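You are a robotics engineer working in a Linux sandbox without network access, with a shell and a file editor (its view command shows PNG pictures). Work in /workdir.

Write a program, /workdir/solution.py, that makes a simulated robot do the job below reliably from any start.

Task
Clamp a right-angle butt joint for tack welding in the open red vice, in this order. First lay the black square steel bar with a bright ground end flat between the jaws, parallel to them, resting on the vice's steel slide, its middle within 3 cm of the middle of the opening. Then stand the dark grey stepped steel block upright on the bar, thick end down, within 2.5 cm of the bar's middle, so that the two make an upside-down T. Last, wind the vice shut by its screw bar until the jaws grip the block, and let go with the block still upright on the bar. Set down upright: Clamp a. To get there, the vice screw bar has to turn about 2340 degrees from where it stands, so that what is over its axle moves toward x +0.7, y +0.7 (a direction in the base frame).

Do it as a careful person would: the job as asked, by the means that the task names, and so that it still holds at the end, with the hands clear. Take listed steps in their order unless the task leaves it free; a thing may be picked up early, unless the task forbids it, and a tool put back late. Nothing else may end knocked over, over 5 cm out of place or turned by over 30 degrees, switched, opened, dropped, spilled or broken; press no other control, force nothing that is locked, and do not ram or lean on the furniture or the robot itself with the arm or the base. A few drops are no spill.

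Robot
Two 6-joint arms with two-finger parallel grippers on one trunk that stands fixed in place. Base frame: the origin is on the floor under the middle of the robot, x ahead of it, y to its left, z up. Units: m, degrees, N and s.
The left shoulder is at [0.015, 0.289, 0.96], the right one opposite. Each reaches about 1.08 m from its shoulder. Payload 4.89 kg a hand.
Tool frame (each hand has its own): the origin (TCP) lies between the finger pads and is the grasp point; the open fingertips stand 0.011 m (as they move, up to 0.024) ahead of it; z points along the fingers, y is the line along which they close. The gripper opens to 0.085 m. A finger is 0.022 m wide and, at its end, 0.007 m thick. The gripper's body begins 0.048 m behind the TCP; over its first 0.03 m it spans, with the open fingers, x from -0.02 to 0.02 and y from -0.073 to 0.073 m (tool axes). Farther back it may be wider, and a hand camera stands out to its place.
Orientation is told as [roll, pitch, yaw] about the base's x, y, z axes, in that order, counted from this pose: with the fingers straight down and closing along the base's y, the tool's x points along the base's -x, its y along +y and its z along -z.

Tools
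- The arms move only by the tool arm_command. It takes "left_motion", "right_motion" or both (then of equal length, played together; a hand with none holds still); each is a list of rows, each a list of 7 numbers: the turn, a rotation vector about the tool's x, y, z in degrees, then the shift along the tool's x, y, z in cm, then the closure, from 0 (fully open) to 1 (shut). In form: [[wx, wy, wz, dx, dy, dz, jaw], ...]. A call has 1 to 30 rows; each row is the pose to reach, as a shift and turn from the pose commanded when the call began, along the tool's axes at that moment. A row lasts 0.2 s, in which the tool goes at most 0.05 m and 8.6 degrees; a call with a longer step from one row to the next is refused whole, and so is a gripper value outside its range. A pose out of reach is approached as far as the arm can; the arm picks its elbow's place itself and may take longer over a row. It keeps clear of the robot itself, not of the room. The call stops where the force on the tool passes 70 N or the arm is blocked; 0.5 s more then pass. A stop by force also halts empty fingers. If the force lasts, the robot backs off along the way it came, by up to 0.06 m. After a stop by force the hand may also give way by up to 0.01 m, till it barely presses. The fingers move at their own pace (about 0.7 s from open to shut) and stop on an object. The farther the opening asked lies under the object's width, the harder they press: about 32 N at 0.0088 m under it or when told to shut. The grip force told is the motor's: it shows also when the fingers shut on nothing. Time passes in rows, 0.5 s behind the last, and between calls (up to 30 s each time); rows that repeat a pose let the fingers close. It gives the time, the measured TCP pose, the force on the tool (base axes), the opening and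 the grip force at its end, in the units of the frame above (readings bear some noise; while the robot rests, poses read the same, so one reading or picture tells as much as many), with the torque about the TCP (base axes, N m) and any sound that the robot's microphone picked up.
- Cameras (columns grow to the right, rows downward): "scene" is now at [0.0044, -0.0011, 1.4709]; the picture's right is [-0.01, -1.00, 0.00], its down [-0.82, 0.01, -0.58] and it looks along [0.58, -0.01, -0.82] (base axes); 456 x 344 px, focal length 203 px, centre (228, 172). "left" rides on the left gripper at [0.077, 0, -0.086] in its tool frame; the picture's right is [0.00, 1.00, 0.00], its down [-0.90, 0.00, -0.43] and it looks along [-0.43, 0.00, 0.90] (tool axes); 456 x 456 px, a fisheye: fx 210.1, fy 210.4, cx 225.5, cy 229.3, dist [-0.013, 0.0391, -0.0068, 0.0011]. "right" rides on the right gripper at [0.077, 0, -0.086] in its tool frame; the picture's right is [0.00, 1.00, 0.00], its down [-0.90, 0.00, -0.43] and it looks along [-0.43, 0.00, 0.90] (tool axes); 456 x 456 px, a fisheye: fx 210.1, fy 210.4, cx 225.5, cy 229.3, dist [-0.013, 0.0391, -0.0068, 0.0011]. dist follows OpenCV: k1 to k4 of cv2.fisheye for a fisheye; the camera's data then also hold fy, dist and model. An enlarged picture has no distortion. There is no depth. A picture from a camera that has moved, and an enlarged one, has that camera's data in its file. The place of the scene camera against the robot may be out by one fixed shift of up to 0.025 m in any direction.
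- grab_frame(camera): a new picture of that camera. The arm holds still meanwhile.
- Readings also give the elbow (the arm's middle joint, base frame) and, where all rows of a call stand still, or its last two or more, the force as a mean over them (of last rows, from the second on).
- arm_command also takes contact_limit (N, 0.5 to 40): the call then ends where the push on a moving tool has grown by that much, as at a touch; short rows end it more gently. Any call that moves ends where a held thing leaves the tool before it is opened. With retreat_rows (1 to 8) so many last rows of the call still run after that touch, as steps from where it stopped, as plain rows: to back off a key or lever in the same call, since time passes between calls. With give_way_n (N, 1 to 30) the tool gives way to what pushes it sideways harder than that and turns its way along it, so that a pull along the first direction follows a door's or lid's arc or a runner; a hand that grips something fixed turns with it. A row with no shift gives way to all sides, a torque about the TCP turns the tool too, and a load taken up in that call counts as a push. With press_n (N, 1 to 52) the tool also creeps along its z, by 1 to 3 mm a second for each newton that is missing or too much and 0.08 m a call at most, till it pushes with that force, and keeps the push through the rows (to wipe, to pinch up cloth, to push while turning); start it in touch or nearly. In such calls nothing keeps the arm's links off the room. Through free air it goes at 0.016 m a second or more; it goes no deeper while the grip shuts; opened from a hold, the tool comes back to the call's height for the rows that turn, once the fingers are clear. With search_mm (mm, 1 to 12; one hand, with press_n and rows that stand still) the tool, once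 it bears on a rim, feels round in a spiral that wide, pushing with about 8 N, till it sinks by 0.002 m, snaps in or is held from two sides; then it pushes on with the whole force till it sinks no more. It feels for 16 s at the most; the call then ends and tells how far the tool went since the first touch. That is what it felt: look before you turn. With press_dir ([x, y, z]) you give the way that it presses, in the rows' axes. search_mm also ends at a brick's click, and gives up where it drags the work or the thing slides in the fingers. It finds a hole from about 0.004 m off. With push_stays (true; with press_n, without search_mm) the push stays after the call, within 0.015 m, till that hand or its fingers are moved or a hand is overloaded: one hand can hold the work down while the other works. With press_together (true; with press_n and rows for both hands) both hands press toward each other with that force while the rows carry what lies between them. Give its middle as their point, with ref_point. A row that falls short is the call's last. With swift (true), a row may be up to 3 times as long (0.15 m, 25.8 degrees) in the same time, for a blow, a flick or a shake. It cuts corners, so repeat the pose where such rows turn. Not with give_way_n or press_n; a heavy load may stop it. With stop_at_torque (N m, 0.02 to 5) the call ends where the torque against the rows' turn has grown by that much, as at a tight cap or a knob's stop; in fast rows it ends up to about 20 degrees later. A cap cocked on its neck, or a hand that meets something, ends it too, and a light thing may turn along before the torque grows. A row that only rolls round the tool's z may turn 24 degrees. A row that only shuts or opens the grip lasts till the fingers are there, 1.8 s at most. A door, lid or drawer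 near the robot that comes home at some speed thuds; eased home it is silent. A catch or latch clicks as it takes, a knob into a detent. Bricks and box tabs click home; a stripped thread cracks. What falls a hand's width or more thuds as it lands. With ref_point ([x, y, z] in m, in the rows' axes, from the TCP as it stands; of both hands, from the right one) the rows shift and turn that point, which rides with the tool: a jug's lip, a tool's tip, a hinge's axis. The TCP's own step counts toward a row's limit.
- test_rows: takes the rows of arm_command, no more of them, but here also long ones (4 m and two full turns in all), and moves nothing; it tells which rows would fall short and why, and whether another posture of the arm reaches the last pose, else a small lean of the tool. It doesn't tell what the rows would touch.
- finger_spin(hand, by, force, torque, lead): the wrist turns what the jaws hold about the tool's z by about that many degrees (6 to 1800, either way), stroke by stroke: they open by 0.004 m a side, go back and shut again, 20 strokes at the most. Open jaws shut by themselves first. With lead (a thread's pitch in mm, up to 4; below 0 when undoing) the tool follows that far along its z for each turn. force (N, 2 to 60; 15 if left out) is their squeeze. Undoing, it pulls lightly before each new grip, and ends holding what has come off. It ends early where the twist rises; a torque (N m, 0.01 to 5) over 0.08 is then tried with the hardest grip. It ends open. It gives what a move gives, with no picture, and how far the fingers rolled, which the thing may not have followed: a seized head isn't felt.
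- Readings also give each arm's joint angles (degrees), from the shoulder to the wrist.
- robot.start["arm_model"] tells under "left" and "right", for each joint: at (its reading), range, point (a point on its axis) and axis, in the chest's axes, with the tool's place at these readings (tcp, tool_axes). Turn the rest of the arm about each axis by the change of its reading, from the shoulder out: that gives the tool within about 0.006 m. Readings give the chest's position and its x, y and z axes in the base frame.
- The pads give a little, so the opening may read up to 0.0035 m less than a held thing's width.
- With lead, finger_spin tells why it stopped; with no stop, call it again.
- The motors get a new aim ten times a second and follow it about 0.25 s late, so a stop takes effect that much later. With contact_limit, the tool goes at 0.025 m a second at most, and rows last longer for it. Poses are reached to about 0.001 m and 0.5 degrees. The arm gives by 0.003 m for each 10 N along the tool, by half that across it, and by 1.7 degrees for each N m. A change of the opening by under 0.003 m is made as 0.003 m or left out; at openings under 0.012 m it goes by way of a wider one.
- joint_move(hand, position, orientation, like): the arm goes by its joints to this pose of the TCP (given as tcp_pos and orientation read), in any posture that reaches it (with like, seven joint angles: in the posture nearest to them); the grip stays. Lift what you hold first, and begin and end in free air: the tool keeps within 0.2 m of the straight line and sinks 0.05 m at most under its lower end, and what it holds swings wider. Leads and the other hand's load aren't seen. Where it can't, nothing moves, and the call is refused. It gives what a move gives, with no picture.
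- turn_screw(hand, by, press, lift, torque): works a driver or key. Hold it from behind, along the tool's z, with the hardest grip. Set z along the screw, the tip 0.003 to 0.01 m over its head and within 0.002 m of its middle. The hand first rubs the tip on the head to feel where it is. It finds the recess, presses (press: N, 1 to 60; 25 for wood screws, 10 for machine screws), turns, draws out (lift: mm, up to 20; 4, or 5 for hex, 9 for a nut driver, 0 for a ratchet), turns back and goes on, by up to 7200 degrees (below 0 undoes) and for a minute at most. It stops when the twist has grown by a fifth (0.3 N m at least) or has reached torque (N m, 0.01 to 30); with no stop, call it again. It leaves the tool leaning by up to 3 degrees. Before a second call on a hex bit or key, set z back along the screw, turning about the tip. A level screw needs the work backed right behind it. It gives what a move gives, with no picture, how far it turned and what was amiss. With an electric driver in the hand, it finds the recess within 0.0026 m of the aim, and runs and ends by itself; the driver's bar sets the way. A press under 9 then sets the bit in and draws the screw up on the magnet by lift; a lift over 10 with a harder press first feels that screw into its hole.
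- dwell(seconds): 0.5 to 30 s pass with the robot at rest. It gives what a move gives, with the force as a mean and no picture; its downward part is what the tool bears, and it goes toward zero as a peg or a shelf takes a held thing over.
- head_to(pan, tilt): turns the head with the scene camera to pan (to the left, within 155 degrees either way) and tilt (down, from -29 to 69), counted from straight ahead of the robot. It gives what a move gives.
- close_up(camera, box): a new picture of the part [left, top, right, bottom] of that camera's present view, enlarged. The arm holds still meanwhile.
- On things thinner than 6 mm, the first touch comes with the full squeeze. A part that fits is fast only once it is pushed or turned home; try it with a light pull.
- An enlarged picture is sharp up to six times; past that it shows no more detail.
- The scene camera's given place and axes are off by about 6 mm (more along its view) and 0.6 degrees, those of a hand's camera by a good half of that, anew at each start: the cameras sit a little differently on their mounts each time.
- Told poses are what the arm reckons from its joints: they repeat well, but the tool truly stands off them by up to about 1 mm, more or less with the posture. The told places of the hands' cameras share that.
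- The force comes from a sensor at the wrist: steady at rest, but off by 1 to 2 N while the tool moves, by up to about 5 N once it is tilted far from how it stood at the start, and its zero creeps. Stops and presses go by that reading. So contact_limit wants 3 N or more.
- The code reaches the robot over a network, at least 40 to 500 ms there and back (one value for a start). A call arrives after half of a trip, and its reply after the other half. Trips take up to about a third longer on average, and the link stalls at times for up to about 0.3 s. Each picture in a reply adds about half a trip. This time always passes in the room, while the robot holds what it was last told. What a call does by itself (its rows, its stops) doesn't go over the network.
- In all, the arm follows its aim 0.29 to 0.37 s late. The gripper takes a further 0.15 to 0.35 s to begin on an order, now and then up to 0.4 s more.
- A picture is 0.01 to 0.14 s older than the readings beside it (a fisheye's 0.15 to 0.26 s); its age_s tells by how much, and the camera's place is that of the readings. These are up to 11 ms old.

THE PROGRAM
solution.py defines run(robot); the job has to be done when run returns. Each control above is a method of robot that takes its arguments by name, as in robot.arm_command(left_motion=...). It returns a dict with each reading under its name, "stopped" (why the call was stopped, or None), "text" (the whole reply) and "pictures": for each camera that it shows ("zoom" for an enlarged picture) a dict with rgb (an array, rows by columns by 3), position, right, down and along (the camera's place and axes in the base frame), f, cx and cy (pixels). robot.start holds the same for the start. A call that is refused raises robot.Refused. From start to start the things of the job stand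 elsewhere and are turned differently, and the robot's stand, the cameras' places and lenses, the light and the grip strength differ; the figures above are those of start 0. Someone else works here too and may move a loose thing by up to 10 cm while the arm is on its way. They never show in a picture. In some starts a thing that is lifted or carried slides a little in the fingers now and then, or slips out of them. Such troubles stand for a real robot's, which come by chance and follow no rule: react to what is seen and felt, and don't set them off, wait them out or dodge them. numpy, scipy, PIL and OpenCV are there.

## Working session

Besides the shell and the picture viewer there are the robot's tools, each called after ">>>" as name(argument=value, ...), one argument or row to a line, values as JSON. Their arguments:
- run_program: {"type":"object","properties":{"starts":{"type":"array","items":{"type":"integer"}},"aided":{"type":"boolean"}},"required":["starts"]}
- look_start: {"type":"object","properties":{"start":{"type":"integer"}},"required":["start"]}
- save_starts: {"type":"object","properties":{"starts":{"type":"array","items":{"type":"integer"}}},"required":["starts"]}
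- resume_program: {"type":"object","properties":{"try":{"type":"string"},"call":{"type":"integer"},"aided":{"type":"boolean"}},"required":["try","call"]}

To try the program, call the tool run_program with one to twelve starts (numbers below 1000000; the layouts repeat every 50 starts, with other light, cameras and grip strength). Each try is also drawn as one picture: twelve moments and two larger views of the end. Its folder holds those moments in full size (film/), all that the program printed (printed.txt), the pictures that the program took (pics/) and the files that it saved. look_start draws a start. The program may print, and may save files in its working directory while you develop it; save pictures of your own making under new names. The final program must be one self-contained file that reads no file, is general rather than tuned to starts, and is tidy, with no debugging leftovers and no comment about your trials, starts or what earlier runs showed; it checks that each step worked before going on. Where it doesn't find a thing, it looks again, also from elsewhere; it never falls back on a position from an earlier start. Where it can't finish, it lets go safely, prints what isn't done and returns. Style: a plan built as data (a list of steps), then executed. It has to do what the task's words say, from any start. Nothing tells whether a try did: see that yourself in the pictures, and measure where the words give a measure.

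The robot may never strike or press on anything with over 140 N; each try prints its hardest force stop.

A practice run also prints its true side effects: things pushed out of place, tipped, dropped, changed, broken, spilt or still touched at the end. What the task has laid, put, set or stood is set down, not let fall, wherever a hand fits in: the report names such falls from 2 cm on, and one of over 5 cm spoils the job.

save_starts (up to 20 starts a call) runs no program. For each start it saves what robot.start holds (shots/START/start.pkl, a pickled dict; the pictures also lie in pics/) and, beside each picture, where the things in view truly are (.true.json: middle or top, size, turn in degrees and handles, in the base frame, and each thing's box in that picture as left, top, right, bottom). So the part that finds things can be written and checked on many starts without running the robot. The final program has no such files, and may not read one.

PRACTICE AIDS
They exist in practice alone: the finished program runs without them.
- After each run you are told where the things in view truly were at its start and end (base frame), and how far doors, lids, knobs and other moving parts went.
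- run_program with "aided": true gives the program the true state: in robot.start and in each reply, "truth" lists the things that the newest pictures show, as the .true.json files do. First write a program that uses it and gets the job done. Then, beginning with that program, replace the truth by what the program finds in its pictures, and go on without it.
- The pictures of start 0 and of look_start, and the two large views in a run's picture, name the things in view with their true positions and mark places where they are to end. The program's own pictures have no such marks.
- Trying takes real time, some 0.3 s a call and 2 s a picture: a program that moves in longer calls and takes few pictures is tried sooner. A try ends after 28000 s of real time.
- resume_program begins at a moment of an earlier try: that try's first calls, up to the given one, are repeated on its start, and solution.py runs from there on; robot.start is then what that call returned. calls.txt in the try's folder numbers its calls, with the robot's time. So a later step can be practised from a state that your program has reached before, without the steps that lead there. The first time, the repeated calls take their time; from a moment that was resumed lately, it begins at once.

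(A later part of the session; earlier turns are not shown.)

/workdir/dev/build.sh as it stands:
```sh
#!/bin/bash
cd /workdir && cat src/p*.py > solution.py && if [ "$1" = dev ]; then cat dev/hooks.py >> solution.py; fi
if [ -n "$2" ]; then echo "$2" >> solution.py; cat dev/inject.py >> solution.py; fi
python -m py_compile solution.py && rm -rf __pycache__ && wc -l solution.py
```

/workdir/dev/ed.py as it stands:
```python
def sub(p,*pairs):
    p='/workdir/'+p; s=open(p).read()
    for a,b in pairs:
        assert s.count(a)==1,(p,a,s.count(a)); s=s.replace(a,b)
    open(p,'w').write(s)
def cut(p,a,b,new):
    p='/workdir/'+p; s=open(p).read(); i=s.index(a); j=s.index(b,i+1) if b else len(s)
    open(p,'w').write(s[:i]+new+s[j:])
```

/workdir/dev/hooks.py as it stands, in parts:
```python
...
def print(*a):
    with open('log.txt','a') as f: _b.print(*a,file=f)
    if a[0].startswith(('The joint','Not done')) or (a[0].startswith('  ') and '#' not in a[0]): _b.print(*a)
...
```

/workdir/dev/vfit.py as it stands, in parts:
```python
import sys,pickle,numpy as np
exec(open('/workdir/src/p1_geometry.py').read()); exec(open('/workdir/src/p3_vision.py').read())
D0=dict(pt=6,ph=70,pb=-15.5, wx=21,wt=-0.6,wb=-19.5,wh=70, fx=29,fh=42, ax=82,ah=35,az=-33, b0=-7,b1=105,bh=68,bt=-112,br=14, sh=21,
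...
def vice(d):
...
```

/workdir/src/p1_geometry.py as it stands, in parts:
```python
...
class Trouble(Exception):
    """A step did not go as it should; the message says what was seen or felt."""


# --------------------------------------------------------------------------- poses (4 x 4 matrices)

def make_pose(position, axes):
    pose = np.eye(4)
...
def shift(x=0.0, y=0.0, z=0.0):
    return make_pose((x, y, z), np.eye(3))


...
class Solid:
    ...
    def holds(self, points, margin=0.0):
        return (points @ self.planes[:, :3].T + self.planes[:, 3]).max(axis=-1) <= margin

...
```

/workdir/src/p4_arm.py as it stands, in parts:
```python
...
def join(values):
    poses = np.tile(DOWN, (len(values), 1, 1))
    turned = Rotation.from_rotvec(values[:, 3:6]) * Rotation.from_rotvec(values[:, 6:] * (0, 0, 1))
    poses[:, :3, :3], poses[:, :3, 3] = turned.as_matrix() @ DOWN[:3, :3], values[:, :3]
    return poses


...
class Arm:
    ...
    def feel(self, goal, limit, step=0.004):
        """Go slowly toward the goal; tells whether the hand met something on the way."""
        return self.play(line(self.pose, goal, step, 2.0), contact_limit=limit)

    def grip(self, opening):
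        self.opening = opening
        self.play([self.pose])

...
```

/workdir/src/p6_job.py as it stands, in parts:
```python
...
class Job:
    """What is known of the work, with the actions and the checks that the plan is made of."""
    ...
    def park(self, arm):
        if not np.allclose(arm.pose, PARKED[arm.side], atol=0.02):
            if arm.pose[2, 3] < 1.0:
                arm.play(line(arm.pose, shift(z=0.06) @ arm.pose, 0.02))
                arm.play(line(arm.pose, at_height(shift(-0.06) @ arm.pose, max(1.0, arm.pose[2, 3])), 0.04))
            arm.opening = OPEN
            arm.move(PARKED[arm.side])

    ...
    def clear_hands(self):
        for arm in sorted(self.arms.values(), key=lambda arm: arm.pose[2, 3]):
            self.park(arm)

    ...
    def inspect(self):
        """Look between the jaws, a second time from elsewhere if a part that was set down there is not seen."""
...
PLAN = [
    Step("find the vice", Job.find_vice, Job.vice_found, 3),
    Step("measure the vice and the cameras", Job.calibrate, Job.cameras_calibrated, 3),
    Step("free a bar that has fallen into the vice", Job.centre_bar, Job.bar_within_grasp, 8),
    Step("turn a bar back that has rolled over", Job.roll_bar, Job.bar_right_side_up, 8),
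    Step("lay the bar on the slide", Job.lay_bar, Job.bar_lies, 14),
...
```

```bash
cd /workdir && cat src/p6_job.py
```

```text
# --------------------------------------------------------------------------- the job

PARKED = {"left": hand_pose((0.38, 0.52, 1.13), 0), "right": hand_pose((0.38, -0.52, 1.13), 0)}
HEAD_VIEWS = ((0, 48), (-35, 48), (35, 48), (0, 25), (-70, 45), (70, 45))  # pan, tilt
VICE_VIEWS = ((90, 0), (90, 28), (0, 0), (-90, 0), (-90, 28))  # heading and lean in the vice's frame
JAW_VIEWS = (((90, 0), (50, 30), (-10, 32)), ((-90, 15), (20, 10)))  # a first round of looks, and a second from elsewhere
STRAY_VIEWS = ((90, 0), (90, 28), (55, 35), (25, 30), (0, 0), (-15, 35), (-50, 35), (-90, 28))
BENCH_VIEWS = (  # arm, the spot looked at, heading, lean; again in two rounds
    (("right", (0.16, 0.0), 0, 15), ("right", (0.22, 0.15), 90, 10),
     ("left", (0.15, 0.24), 10, 20), ("left", (0.15, 0.45), 30, 25)),
    (("left", (0.08, 0.35), 90, 20), ("left", (0.08, 0.15), -60, 10),
     ("right", (0.12, 0.25), 60, 15), ("right", (0.15, -0.03), 60, 0)))

# The slide carries both parts along with the moving jaw, so they go this far from its face.
BAR_FROM_JAW, BLOCK_FROM_JAW = 17.5 * MM, 21 * MM
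BAR_Z = SLIDE_Z + BAR.half[2]
BLOCK_Z = BAR_Z + BAR.half[2] + BLOCK.half[2]
GAP_ON_BLOCK = 2 * BLOCK.half[0]
ON_EDGE, MOST_ROLLS = turn(x=57), 7

# The shut fingers turn the screw bar like a peg: its radius, its depth before the moving jaw, its way of leaning.
PEG_RADIUS, PEG_X, PEG_AXES = 56 * MM, -65.5 * MM, turn(x=-43) @ hand_pose((0, 0, 0), 0, 59)


def off_axis(direction):
    """How many degrees a direction is turned from the x axis, either way along it."""
    return (heading(direction) + 90) % 180 - 90


class Job:
    """What is known of the work, with the actions and the checks that the plan is made of."""

    def __init__(self, robot):
        self.robot = robot
        self.arms = {side: Arm(robot, side) for side in PARKED}
        self.vice, self.calibrated = None, False
        self.survey = None
        self.in_vice = {}  # by name, the parts' poses in the vice's frame
        self.set_down = set()  # the parts that a hand has set down in the vice
        self.markings, self.bar_rolled, self.rolls = None, False, 0
        self.failed_grasps = []
        self.wound_tight = False

    # ---- keeping the arms out of the way

    def park(self, arm):
        if not np.allclose(arm.pose, PARKED[arm.side], atol=0.02):
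            if arm.pose[2, 3] < 1.0:
                arm.play(line(arm.pose, shift(z=0.06) @ arm.pose, 0.02))
                arm.play(line(arm.pose, at_height(shift(-0.06) @ arm.pose, max(1.0, arm.pose[2, 3])), 0.04))
            arm.opening = OPEN
            arm.move(PARKED[arm.side])

    def use(self, side):
        """One arm, with the other parked."""
        for arm in self.arms.values():
            if arm.side != side:
                self.park(arm)
        return self.arms[side]

    def clear_hands(self):
        for arm in sorted(self.arms.values(), key=lambda arm: arm.pose[2, 3]):
            self.park(arm)

    # ---- looking

    def views(self, side, target, angles, distance, degrees):
        """Pictures of a point in the vice's frame from those of the headings and leans that the arm reaches."""
        arm, pictures = self.use(side), []
        for yaw, lean in angles:
            pose = self.vice.pose @ hand_pose(target, yaw, lean) @ shift(z=-distance)
            if arm.reaches([pose]):
                arm.opening = OPEN
                arm.move(pose)
                pictures.append(arm.look(self.vice.at(*target)[:3, 3], degrees))
        return pictures

    def find_vice(self):
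        self.clear_hands()
        for pan, tilt in HEAD_VIEWS:
            self.robot.head_to(pan=pan, tilt=tilt)
            scene = Picture(self.robot.grab_frame(camera="scene")["pictures"]["scene"], "scene")
            mask = red_patch(scene, 1.0)
            if mask is None:
                continue
            middle = meet_level(scene, middle_of(mask), 0.8)
            for side, yaw in (("left", 0), ("right", 30)):
                arm, above = self.use(side), hand_pose(middle + (0, 0, 0.31), yaw)
                if arm.reaches([above]):
                    arm.move(above)
                    picture = arm.look(middle, 34)
                    mask = red_patch(picture, 0.4)
                    if mask is not None:
                        vice, _, support = rough_vice(picture, mask, meet_level(picture, middle_of(mask), 0.8))
                        if support > 0.7:
                            self.vice = vice
                            return
            self.clear_hands()
        raise Trouble("the vice is not to be seen")

    def calibrate(self):
        """Measure the vice closely, and on it how each hand's camera sits."""
        sides = ("left", "right")
        pictures = [picture for side in sides for picture in self.views(side, (-0.015, 0, -0.02), VICE_VIEWS, 0.17, 29)]
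        vice, mounts, support = fit_vice(pictures, self.vice, sides, (10, 6, 3, 2))
        if support < 0.6:
            self.vice = None
            raise Trouble("from close by, the vice is not where it seemed to be")
        self.vice, self.calibrated = vice, True
        for side, mount in mounts.items():
            self.arms[side].mount = mount

    def locate(self, part):
        """Survey the bench, unless the last survey still holds and has the part in it."""
        known = {name: self.vice.pose @ pose for name, pose in self.in_vice.items()}
        if self.survey is not None and part.name in self.survey.poses | known:
            self.survey.poses |= known
            return
        pictures = []
        for views in BENCH_VIEWS:
            for side, spot, *angles in views:
                pictures += self.views(side, (*spot, BENCH_Z), [angles], 0.37, 36)
            survey = Survey(pictures, self.vice, known)
            if part.name in survey.poses:
                self.survey = survey
                return
        around = self.views("left", (0.03, 0, -0.05), STRAY_VIEWS, 0.22, 34)
        pose = Search(around, part, self.vice, survey.bodies()).pose()
        if pose is None:
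            raise Trouble(f"the {part.name} is not to be seen, on the bench or about the vice")
        self.survey = Survey(pictures, self.vice, known | {part.name: pose})
        if not self.make_way(part):
            raise Trouble(f"no hand gets the {part.name} off the vice")

    def find_in_vice(self, pictures, part, height, yaws, backdrop):
        """A part's pose between the jaws, in the vice's frame; None if it is not seen there."""
        places = product(np.arange(-self.vice.gap + 0.016, -0.012, 0.01), (0, -0.02, 0.02), yaws)
        fits = [fit_part(pictures, part, self.vice.at(x, y, height) @ turn(z=yaw), backdrop, (8, 4, 2))
                for x, y, yaw in places]
        pose = max(fits, key=lambda fit: fit[1])[0]
        pose, support = fit_part(pictures, part, pose, backdrop, (4, 3, 2), loose=True)
        return self.vice.local(pose) if support > 0.6 else None

    def inspect(self):
        """Look between the jaws, a second time from elsewhere if a part that was set down there is not seen."""
        pictures = []
        for angles in JAW_VIEWS:
            pictures += self.views("left", (-self.vice.gap / 2, 0, -0.01), angles, 0.16, 27)
            block = self.find_in_vice(pictures, BLOCK, BLOCK_Z, (0, 180), self.vice.with_bench())
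            cover = [] if block is None else [Body(BLOCK.solids, self.vice.pose @ block)]
            bar = self.find_in_vice(pictures, BAR, BAR_Z, (90, -90), self.vice.with_bench() + cover)
            self.in_vice = {name: pose for name, pose in (("bar", bar), ("block", block)) if pose is not None}
            if self.set_down <= set(self.in_vice):
                return

    # ---- picking up and setting down

    def pick(self, part, transfer):
        """Take a part, with two close looks on the way in and a third that it lies in the fingers as planned."""
        arm, hold, pose = self.use(transfer.arm.side), transfer.hold, self.survey.poses[part.name]
        backdrop = self.vice.with_bench() + self.survey.bodies(but=part)
        arm.move(approach(pose @ transfer.grip)[0])
        for stage in (1, 2):
            arm.move(approach(pose @ transfer.grip)[stage], 0.025)
            picture = arm.look(pose[:3, 3], 27)
            seen, support = fit_part([picture], part, pose, backdrop, (8, 4, 2))
            if (support < 0.4 or np.linalg.norm(seen[:3, 3] - pose[:3, 3]) > 0.012
                    or bare_share(picture, Body(part.solids, seen), self.vice) > 0.12):
                raise self.missed(pose @ transfer.grip, f"the {part.name} is not where it was seen")
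            pose = seen
        if part is BAR:
            self.check_markings(bar_markings(picture, pose), hold is VICE_HOLDS["bar"][0])
        grasp = pose @ transfer.grip
        arm.move(approach(grasp)[2])
        arm.grip(hold.width + hold.slack)
        if arm.feel(grasp, 6) and np.linalg.norm(arm.pose[:3, 3] - grasp[:3, 3]) > 0.002:
            self.withdraw(arm, hold)
            raise self.missed(grasp, f"the fingers met something on their way to the {part.name}")
        arm.grip(SHUT)
        if (abs(arm.width - hold.width) > 0.003
                or bare_share(arm.look(pose[:3, 3], 34), Body(part.solids, pose), self.vice) > 0.12):
            self.withdraw(arm, hold)
            raise self.missed(grasp, f"the fingers did not close squarely on the {part.name}")

    def missed(self, grasp, message):
        """The trouble for a grasp that failed, which is noted so that another is tried next."""
        self.failed_grasps.append(grasp)
        return Trouble(message)

    def check_markings(self, markings, bound_for_vice):
        """Note the bar's top side at first sight; later, tell from it whether a fall has rolled the bar over."""
        if self.markings is None:
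            self.markings = markings
        elif bound_for_vice and self.rolls < MOST_ROLLS and likeness(markings, self.markings) < 0.6:
            self.bar_rolled = True
            raise Trouble("the bar lies with another side up than before")

    def lower(self, arm, place):
        """Lower the hand till something bears it or its load; tells how far above the place that is."""
        touched = arm.pose[2, 3] > place[2, 3] + 0.01 and arm.feel(shift(z=0.007) @ place, 4)
        if not touched and not arm.feel(shift(z=-0.012) @ place, 4, MM):
            raise Trouble("there is nothing to rest on")
        return arm.pose[2, 3] - place[2, 3]

    def withdraw(self, arm, hold):
        arm.grip(max(hold.width, arm.width if arm.holds() else 0) + hold.slack)
        arm.play(line(arm.pose, arm.pose @ shift(z=-0.05), 0.012))

    def let_go(self, arm, hold):
        arm.move(shift(z=-1.5 * MM) @ arm.pose)
        self.withdraw(arm, hold)

    def carry(self, part, transfer, sag):
        """Take a part to its goal, feeling the way over the last sag. If that fails, it goes back on the bench."""
        self.pick(part, transfer)
        self.in_vice.pop(part.name, None)
        arm, grasp = transfer.arm, transfer.arm.pose
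        *way, place = (station @ transfer.grip for station in transfer.stations)
        way[0] = at_height(grasp, way[0][2, 3])
        try:
            arm.follow(way[:2], 0.02)
            arm.follow(way[2:], 0.03)
            if arm.pose[2, 3] > place[2, 3] + sag + 0.01:
                arm.move(shift(z=sag) @ place, 0.012)
            if self.lower(arm, place) > sag and arm.holds():
                raise Trouble(f"the {part.name} met something above its place")
            if not arm.holds():
                raise Trouble(f"the {part.name} slipped out of the fingers")
        except Trouble:
            if arm.holds():
                nearest = np.argmin([np.linalg.norm(pose[:3, 3] - arm.pose[:3, 3]) for pose in way])
                arm.follow(way[nearest::-1], 0.02)
                self.lower(arm, grasp)
                self.let_go(arm, transfer.hold)
            raise
        self.let_go(arm, transfer.hold)
        self.survey.poses[part.name] = transfer.stations[-1]

    def planner(self, part):
        self.clear_hands()
        return Planner(list(self.arms.values()), self.survey, part, self.failed_grasps)

    def set_aside(self, part, rest):
        """Move a part to a free place on the bench; tells whether a way was found."""
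        transfer = self.planner(part).aside(rest)
        if transfer:
            self.carry(part, transfer, 0.045)
        return transfer is not None

    def make_way(self, part):
        """Set a part aside properly, else as it lies, else move its neighbour; tells whether any of that was done."""
        up = self.survey.poses[part.name][2, :3]
        lying = max(part.rests, key=lambda rest: rest[2, :3] @ up)
        moves = [(part, PROPER)] + [(part, lying)] * (lying is not PROPER)
        moves += [(BLOCK, PROPER)] * (part is BAR and "block" in self.survey.poses)
        return any(self.set_aside(*move) for move in moves)

    def fetch(self, part, goals):
        """Bring a part into the vice, by way of other places on the bench where no grip serves for that."""
        if self.wound_tight:
            raise Trouble(f"the vice is shut, but the {part.name} is not seen in its place")
        self.set_down.discard(part.name)
        self.locate(part)
        for _ in range(4):
            transfer = self.planner(part).into_vice(goals)
            if transfer:
                self.carry(part, transfer, SAG[part.name])
                self.set_down.add(part.name)
                return
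            if not self.make_way(part):
                break
        self.failed_grasps.clear()
        raise Trouble(f"no hand gets at the {part.name}")

    def push_bar(self, x):
        """Press on the bar with the shut fingertips and slide it, parallel to the jaws, to x in the vice's frame."""
        arm, bar = self.use("left"), self.in_vice["bar"]
        top = BAR_Z + BAR.half[2] + tip_reach(SHUT)
        start = self.vice.pose @ hand_pose((*bar[:2, 3], top), 0)
        end = self.vice.pose @ hand_pose((x, 0, top), -off_axis(bar[:3, 1]))
        arm.opening = SHUT
        arm.move(shift(z=0.07) @ start)
        arm.move(shift(z=0.03) @ start, 0.02)
        if abs(self.lower(arm, start)) > 0.005:
            raise Trouble("the fingertips did not meet the top of the bar")
        way = [arm.pose] * 5 + line(arm.pose, at_height(end, arm.pose[2, 3]), MM, 1.0)
        for first in range(0, len(way), 30):
            arm.play([at_height(pose, arm.pose[2, 3]) for pose in way[first:first + 30]], press_n=12)
        arm.move(shift(z=0.08) @ arm.pose, 0.015)
        self.inspect()

    # ---- the steps

    def centre_bar(self):
        """Make room for the fingers on both sides of a bar that has fallen into the vice."""
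        self.push_bar(-self.vice.gap / 2)

    def roll_bar(self):
        """Bring the bar's next side up, by setting it down on an edge, past its tipping point."""
        self.bar_rolled, self.rolls = False, self.rolls + 1
        self.locate(BAR)
        if not self.set_aside(BAR, ON_EDGE) and self.set_aside(BAR, PROPER):
            self.set_aside(BAR, ON_EDGE)
        self.survey = None

    def lay_bar(self):
        self.fetch(BAR, [self.vice.at(-self.vice.gap / 2, 0, BAR_Z) @ turn(z=yaw) for yaw in (90, -90)])
        self.inspect()

    def draw_bar(self):
        self.push_bar(BAR_FROM_JAW - self.vice.gap)

    def stand_block(self):
        x, y = self.in_vice["bar"][:2, 3]
        place = self.vice.at(max(x, BLOCK_FROM_JAW - self.vice.gap), y, BLOCK_Z)
        self.fetch(BLOCK, [place @ turn(z=yaw) for yaw in (0, 180)])
        self.inspect()

    def wind(self):
        """Crank the screw bar round with the shut fingers till the jaws resist."""
        arm, gap = self.use("left"), self.vice.gap

        def peg(angle, back=0.0):
            advance = THREAD_PITCH * max(0, angle - first - 40) / 360
            y, z = PEG_RADIUS * np.sin(np.radians(angle)), PEG_RADIUS * np.cos(np.radians(angle))
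            return self.vice.at(PEG_X - gap + advance - back, y, AXLE_Z + z) @ PEG_AXES @ shift(z=-tip_reach(SHUT))

        first = -30
        arm.opening = SHUT
        arm.move(shift(z=0.17) @ peg(first, 0.07))
        for first in (-30, 15):
            arm.move(peg(first, 0.05))
            if not arm.feel(peg(first), 8):
                break
            arm.move(peg(first, 0.05))
        else:
            raise Trouble("the fingers do not get in beside the screw bar")
        try:
            last = first + 360 * (gap - GAP_ON_BLOCK) / THREAD_PITCH + 450
            self.wound_tight = arm.play([peg(angle) for angle in np.arange(first + 5, last, 5)], contact_limit=15)
        finally:
            x, y, z = self.vice.local(arm.pose @ shift(z=tip_reach(SHUT)))[:3, 3]
            self.vice = Vice(self.vice.pose, max(PEG_X - x, GAP_ON_BLOCK))
            backward = self.vice.pose[:3, :3] @ (0, AXLE_Z - z, y) / PEG_RADIUS
            arm.move(shift(*0.008 * backward) @ arm.pose, 0.004)
            arm.move(shift(*-0.085 * self.vice.pose[:3, 0]) @ arm.pose, 0.02)
            arm.move(at_height(arm.pose, self.vice.pose[2, 3] + 0.15))
        self.inspect()

    # ---- the checks

    def vice_found(self):
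        return self.vice is not None

    def cameras_calibrated(self):
        return self.calibrated

    def bar_within_grasp(self):
        bar = self.in_vice.get("bar")
        return bar is None or self.bar_lies() or (abs(bar[0, 3] + self.vice.gap / 2) < 0.003 and abs(bar[1, 3]) < 0.01)

    def bar_right_side_up(self):
        return not self.bar_rolled

    def bar_lies(self):
        bar = self.in_vice.get("bar")
        return (bar is not None and "bar" in self.set_down and abs(bar[2, 0]) < 0.07 and abs(bar[2, 3] - BAR_Z) < 0.004
                and abs(off_axis(bar[:3, 1])) < (12 if "block" in self.in_vice else 6)
                and np.hypot(bar[0, 3] + self.vice.gap / 2, bar[1, 3]) < 0.03)

    def bar_drawn(self):
        x, y = self.in_vice["bar"][:2, 3]
        return "block" in self.in_vice or (x + self.vice.gap < BAR_FROM_JAW + 0.005 and abs(y) < 0.01)

    def block_stands(self):
        block, bar = self.in_vice.get("block"), self.in_vice["bar"]
        return ("block" in self.set_down and block is not None and block[2, 2] > 0.995 and abs(block[2, 3] - BLOCK_Z) < 0.004
                and np.linalg.norm((block - bar)[:2, 3]) < 0.02)

    def block_clamped(self):
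        return self.wound_tight and self.vice.gap < GAP_ON_BLOCK + 0.004


Step = namedtuple("Step", "name action check tries")
PLAN = [
    Step("find the vice", Job.find_vice, Job.vice_found, 3),
    Step("measure the vice and the cameras", Job.calibrate, Job.cameras_calibrated, 3),
    Step("free a bar that has fallen into the vice", Job.centre_bar, Job.bar_within_grasp, 8),
    Step("turn a bar back that has rolled over", Job.roll_bar, Job.bar_right_side_up, 8),
    Step("lay the bar on the slide", Job.lay_bar, Job.bar_lies, 14),
    Step("draw the bar to the moving jaw", Job.draw_bar, Job.bar_drawn, 4),
    Step("stand the block on the bar", Job.stand_block, Job.block_stands, 10),
    Step("wind the vice shut on the block", Job.wind, Job.block_clamped, 3),
]


def run(robot):
    job, tries = Job(robot), Counter()
    while True:
        step = next((step for step in PLAN if not step.check(job)), None)
        if step is None or tries[step] == step.tries:
            break
        tries[step] += 1
        print(step.name)
        try:
            step.action(job)
        except (Trouble, robot.Refused) as trouble:
            print(f"  {trouble}")
            job.survey = None
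            job.clear_hands()
            if job.calibrated:
                job.inspect()
    job.clear_hands()
    print("The joint is clamped." if step is None else "Not done: " + "; ".join(s.name for s in PLAN[PLAN.index(step):]))
```

```bash
cd /workdir && cat dev/hooks.py; echo ------; cat dev/inject.py; echo -----; cat dev/ed.py; echo ------; cat dev/lg.sh; echo -----; cat dev/resume.py; ls; ls tries 2>/dev/null | tail -5
```

```text
# ======== dev hooks
import pickle as _pk
np.set_printoptions(suppress=True,linewidth=200)
_R={}
import builtins as _b
def print(*a):
    with open('log.txt','a') as f: _b.print(*a,file=f)
    if a[0].startswith(('The joint','Not done')) or (a[0].startswith('  ') and '#' not in a[0]): _b.print(*a)
class _Rec:
    def __init__(s,r): s.r=r; s.start=r.start; s.Refused=r.Refused; s.last=r.start; s.n=0
    def __getattr__(s,n):
        f=getattr(s.r,n)
        def g(**k):
            r=f(**k); s.n+=1
            if 'time_s' in r: s.last=r
            if n=='close_up': _R['shots'].append((s.n,k['camera'],r['pictures']['zoom'],r.get('truth')))
            if n=='test_rows' and 'every row is in reach' not in r['text']: print('   #test_rows',r['text'][:160].replace('\n',' '))
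            return r
        return g
def _p(pose): return '(%.1f,%.1f,%.1f h%.0f t%.0f)'%(*pose[:3,3]*1e3,heading(pose[:3,0]),np.degrees(np.arccos(np.clip(pose[2,2],-1,1))))
def _t(): return '   #t%.0f c%d'%(_R['r'].last['time_s'],_R['r'].n)
def _wrap(o,name,after):
    f=getattr(o,name) if o else globals()[name]
    def g(*a,**k):
        r=f(*a,**k); after(r,*a,**k); return r
    setattr(o,name,g) if o else globals().__setitem__(name,g)
_wrap(Job,'inspect',lambda r,j,*a,**k:print(_t(),'inspect gap %.1f'%(j.vice.gap*1e3),{n:_p(p) for n,p in j.in_vice.items()}))
_wrap(Survey,'__init__',lambda r,S,*a:print(_t(),'survey',len(S.pictures),{n:_p(S.vice.local(p)) for n,p in S.poses.items()}))
_cm=Job.check_markings
def _cm2(j,m,b):
    j.markings is None or print(_t(),'likeness %.2f'%likeness(m,j.markings)); _cm(j,m,b)
Job.check_markings=_cm2
_wrap(Job,'lower',lambda r,j,A,p:print(_t(),'lower %.1f'%(r*1e3),A.force,A.width))
_wrap(Job,'pick',lambda r,j,part,t:print(_t(),'picked',part.name,t.arm.width,_R['r'].last[t.arm.side+'_finger_force']))
_wrap(None,'fit_vice',lambda r,pics,v,m,re:m and (print(_t(),'vice',len(pics),_p(r[0].pose),'gap %.1f sup %.2f'%(r[0].gap*1e3,r[2])),_R.update(cal=(r[0].pose,r[0].gap,r[1]))))
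def _fp(r,pics,part,pose,back,reaches=None,loose=False):
    import sys
    f=sys._getframe(2).f_code.co_name
    if f=='pick' or (loose and f=='find_in_vice'): print(_t(),f,part.name,'d',((r[0]-pose)[:3,3]*1e3).round(1),'sup %.2f'%r[1])
_wrap(None,'fit_part',_fp)
_wrap(None,'bare_share',lambda r,*a:print(_t(),'bare %.3f'%r))
_wrap(Search,'pose',lambda r,S:print(_t(),'stray',len(S.pictures),S.part.name,r is not None and _p(S.vice.local(r))))
def _ch(t,P,*a):
    if not t: return print(_t(),'plan',P.part.name,'none')
    g=P.pose@t.grip; L=P.vice.local
    print(_t(),'plan %s %s h%.0f lean%.0f hold(%.0f,%.0f,%.0f,t%d) via(%.0f,%.0f) hi%.0f goal(%.0f,%.0f) c%.0f'%(P.part.name,t.arm.side,np.degrees(split(L(g)[None])[0,6]),lean_of(g),t.hold.frame[0,3]*1e3,t.hold.width*1e3,t.hold.depth*1e3,t.hold.tilt,*L(t.stations[1])[:2,3]*1e3,(t.stations[-2][2,3]-P.pose[2,3])*1e3,*L(t.stations[-1])[:2,3]*1e3,t.cost))
_wrap(Planner,'choose',_ch)
_play=Arm.play
def _pl(A,poses,**k):
    try: return _play(A,poses,**k)
    except Trouble:
        print(_t(),'STOP at',_p(inverse(_R['cal'][0])@A.pose) if 'cal' in _R else '',A.force,A.width); raise
Arm.play=_pl
_run=run
def run(robot):
    _R.update(r=_Rec(robot),shots=[])
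    try: _run(_R['r'])
    finally:
        print(_t(),'end')
        _pk.dump({'start':{k:v for k,v in _R['r'].start.items()},'cal':_R.get('cal'),'shots':_R['shots']},open('data.pkl','wb'))
------


# ======== dev: drop the part on purpose at a random place of its way, to test the recovery
_rng=None
_carry=Job.carry
def _c(j,part,t,sag):
    global _rng
    if _rng is None: _rng=np.random.default_rng(int(abs(_R['r'].start['left_tcp_pos'][0])*1e4)+SEED); _R['drops']=dict(DROPS)
    if not(t.hold.steepest<40 and _R['drops'][part.name]>0 and len(t.stations)>4): return _carry(j,part,t,sag)
    j.pick(part,t); A=t.arm; W=[s@t.grip for s in t.stations]; u=_rng.uniform(*RANGE[part.name]); i=int(u)
    A.follow(W[:2],0.02); A.follow(W[2:i+1]+[line(W[i],W[i+1],1e-3)[int((u-i)*len(line(W[i],W[i+1],1e-3)))]],0.03)
    at=_p(j.vice.local(A.pose@inverse(t.grip))); A.grip(t.hold.width+0.006); A.play([A.pose]*3); _R['drops'][part.name]-=1
    j.clear_hands(); j.views('left',(0.03,0,-0.05),((0,0),),0.3,34)
    for x in _R['shots'][-1][3] or []:
        if x['name'][:5]==dict(bar='groun',block='spare')[part.name]: at+=' landed %s yaw %s tilt %s'%((apply(inverse(j.vice.pose),[x['centre']])[0]*1e3).round(),x['yaw'],x['tilt'])
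    raise Trouble('injected drop of the %s at %s c%d'%(part.name,at,_R['r'].n))
Job.carry=_c
-----
def sub(p,*pairs):
    p='/workdir/'+p; s=open(p).read()
    for a,b in pairs:
        assert s.count(a)==1,(p,a,s.count(a)); s=s.replace(a,b)
    open(p,'w').write(s)
def cut(p,a,b,new):
    p='/workdir/'+p; s=open(p).read(); i=s.index(a); j=s.index(b,i+1) if b else len(s)
    open(p,'w').write(s[:i]+new+s[j:])
------
#!/bin/bash
for r in "$@"; do echo "== $r"; grep -v -e find_in_vice -e '^find the' -e '^measure' -e '^turn a bar' -e '^lay the' -e '^stand the' -e '^draw the' -e '^wind the' -e test_rows -e 'bare 0.0[0-4]' -e 'sup 0.9' -e 'inspect gap 7.*{}' -e 'plan .* none' /workdir/runs/$r/log.txt | sed -e 's/^ *#//' -e 's/; the commanded pose.*//' | cut -c1-140; done
-----
# usage: resume.py RUN "python statements on job j"  -> solution.py that restores the job's state after a resume
import sys,pickle,base64,subprocess,re
run=sys.argv[1]; s=int(run.split('start')[1])
D=pickle.load(open(f'/workdir/runs/{run}/data.pkl','rb')); st=D.get('start') or pickle.load(open(f'/workdir/shots/{s}/start.pkl','rb'))
st={k:v for k,v in st.items() if k!='truth'}; st['pictures']={k:{**p,'rgb':p['rgb'][:,:2].copy()} for k,p in st['pictures'].items()}
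subprocess.run(['/workdir/dev/build.sh','dev'])
open('/workdir/solution.py','a').write(f'''
import base64
_st,_cal=_pk.loads(base64.b64decode({base64.b64encode(pickle.dumps((st,D['cal'])))!r}))
_init=Job.__init__
def _i(j,robot):
    robot.start=_st; _init(j,robot); now=robot.dwell(seconds=0.5); _R['cal']=_cal
    for a in j.arms.values(): a.note(now); a.mount=_cal[2][a.side]
    j.vice,j.calibrated=Vice(_cal[0],_cal[1]),True
    {sys.argv[2]}
Job.__init__=_i
''')
dev
pics
runs
shots
solution.py
src
start0
```

```bash
cd /workdir/dev && python - <<'EOF'
from ed import *
sub('src/p1_geometry.py',
('''    """A step did not go as it should; the message says what was seen or felt."""
''','''    """A step did not go as it should; the message says what was seen or felt."""


class Lost(Trouble):
    """A thing is not to be seen, from any side."""
'''))
sub('src/p6_job.py',
('raise Trouble("the vice is not to be seen")','raise Lost("the vice is not to be seen")'),
('raise Trouble(f"the {part.name} is not to be seen, on','raise Lost(f"the {part.name} is not to be seen, on'),
('''    def park(self, arm):
        if not np.allclose''','''    def park(self, arm):
        """Take an arm out of the way; a load that it still holds is first lowered till something bears it."""
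        if arm.holds():
            arm.feel(shift(z=-0.3) @ arm.pose, 4)
            arm.grip(arm.width + 0.012)
        if not np.allclose'''),
('''            self.park(arm)

    # ---- looking
''','''            self.park(arm)

    def take_stock(self):
        """After a trouble, get the hands clear and see anew what lies in the vice."""
        self.survey = None
        self.clear_hands()
        if self.calibrated:
            self.inspect()

    # ---- looking
'''))
cut('src/p6_job.py','def run(robot):',None,'''def attempt(action, job):
    """Do an action. Gives the trouble that ended it, or None if it went through."""
    try:
        action(job)
    except (Trouble, job.robot.Refused) as trouble:
        print(f"  {trouble}")
        return trouble
    return None


def run(robot):
    job, tries, losses = Job(robot), Counter(), 0
    while True:
        step = next((step for step in PLAN if not step.check(job)), None)
        if step is None or tries[step] == step.tries or losses == MOST_LOSSES:
            break
        tries[step] += 1
        print(step.name)
        trouble = attempt(step.action, job)
        losses += isinstance(trouble, Lost)
        if trouble and all(attempt(Job.take_stock, job) for _ in range(3)):
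            break
    attempt(Job.clear_hands, job)
    if step is None:
        print("The joint is clamped.")
    else:
        print("Not done: " + "; ".join(left.name for left in PLAN[PLAN.index(step):]))
''')
sub('src/p6_job.py',('''Job.block_clamped, 3),
]
''','''Job.block_clamped, 3),
]
MOST_LOSSES = 3  # so many searches in vain end the job
'''),
('Job.bar_drawn, 4)','Job.bar_drawn, 8)'))
EOF
cd /workdir && dev/build.sh dev && awk 'length>120{print FILENAME": "FNR": "length}' src/*.py
```

```text
1427 solution.py
src/p3_vision.py: 265: 123
src/p3_vision.py: 270: 123
src/p3_vision.py: 275: 129
src/p3_vision.py: 303: 126
src/p3_vision.py: 307: 121
src/p3_vision.py: 310: 124
src/p3_vision.py: 314: 122
src/p3_vision.py: 353: 122
src/p3_vision.py: 354: 121
src/p4_arm.py: 117: 122
src/p5_plan.py: 17: 122
src/p6_job.py: 8: 122
src/p6_job.py: 390: 125
```

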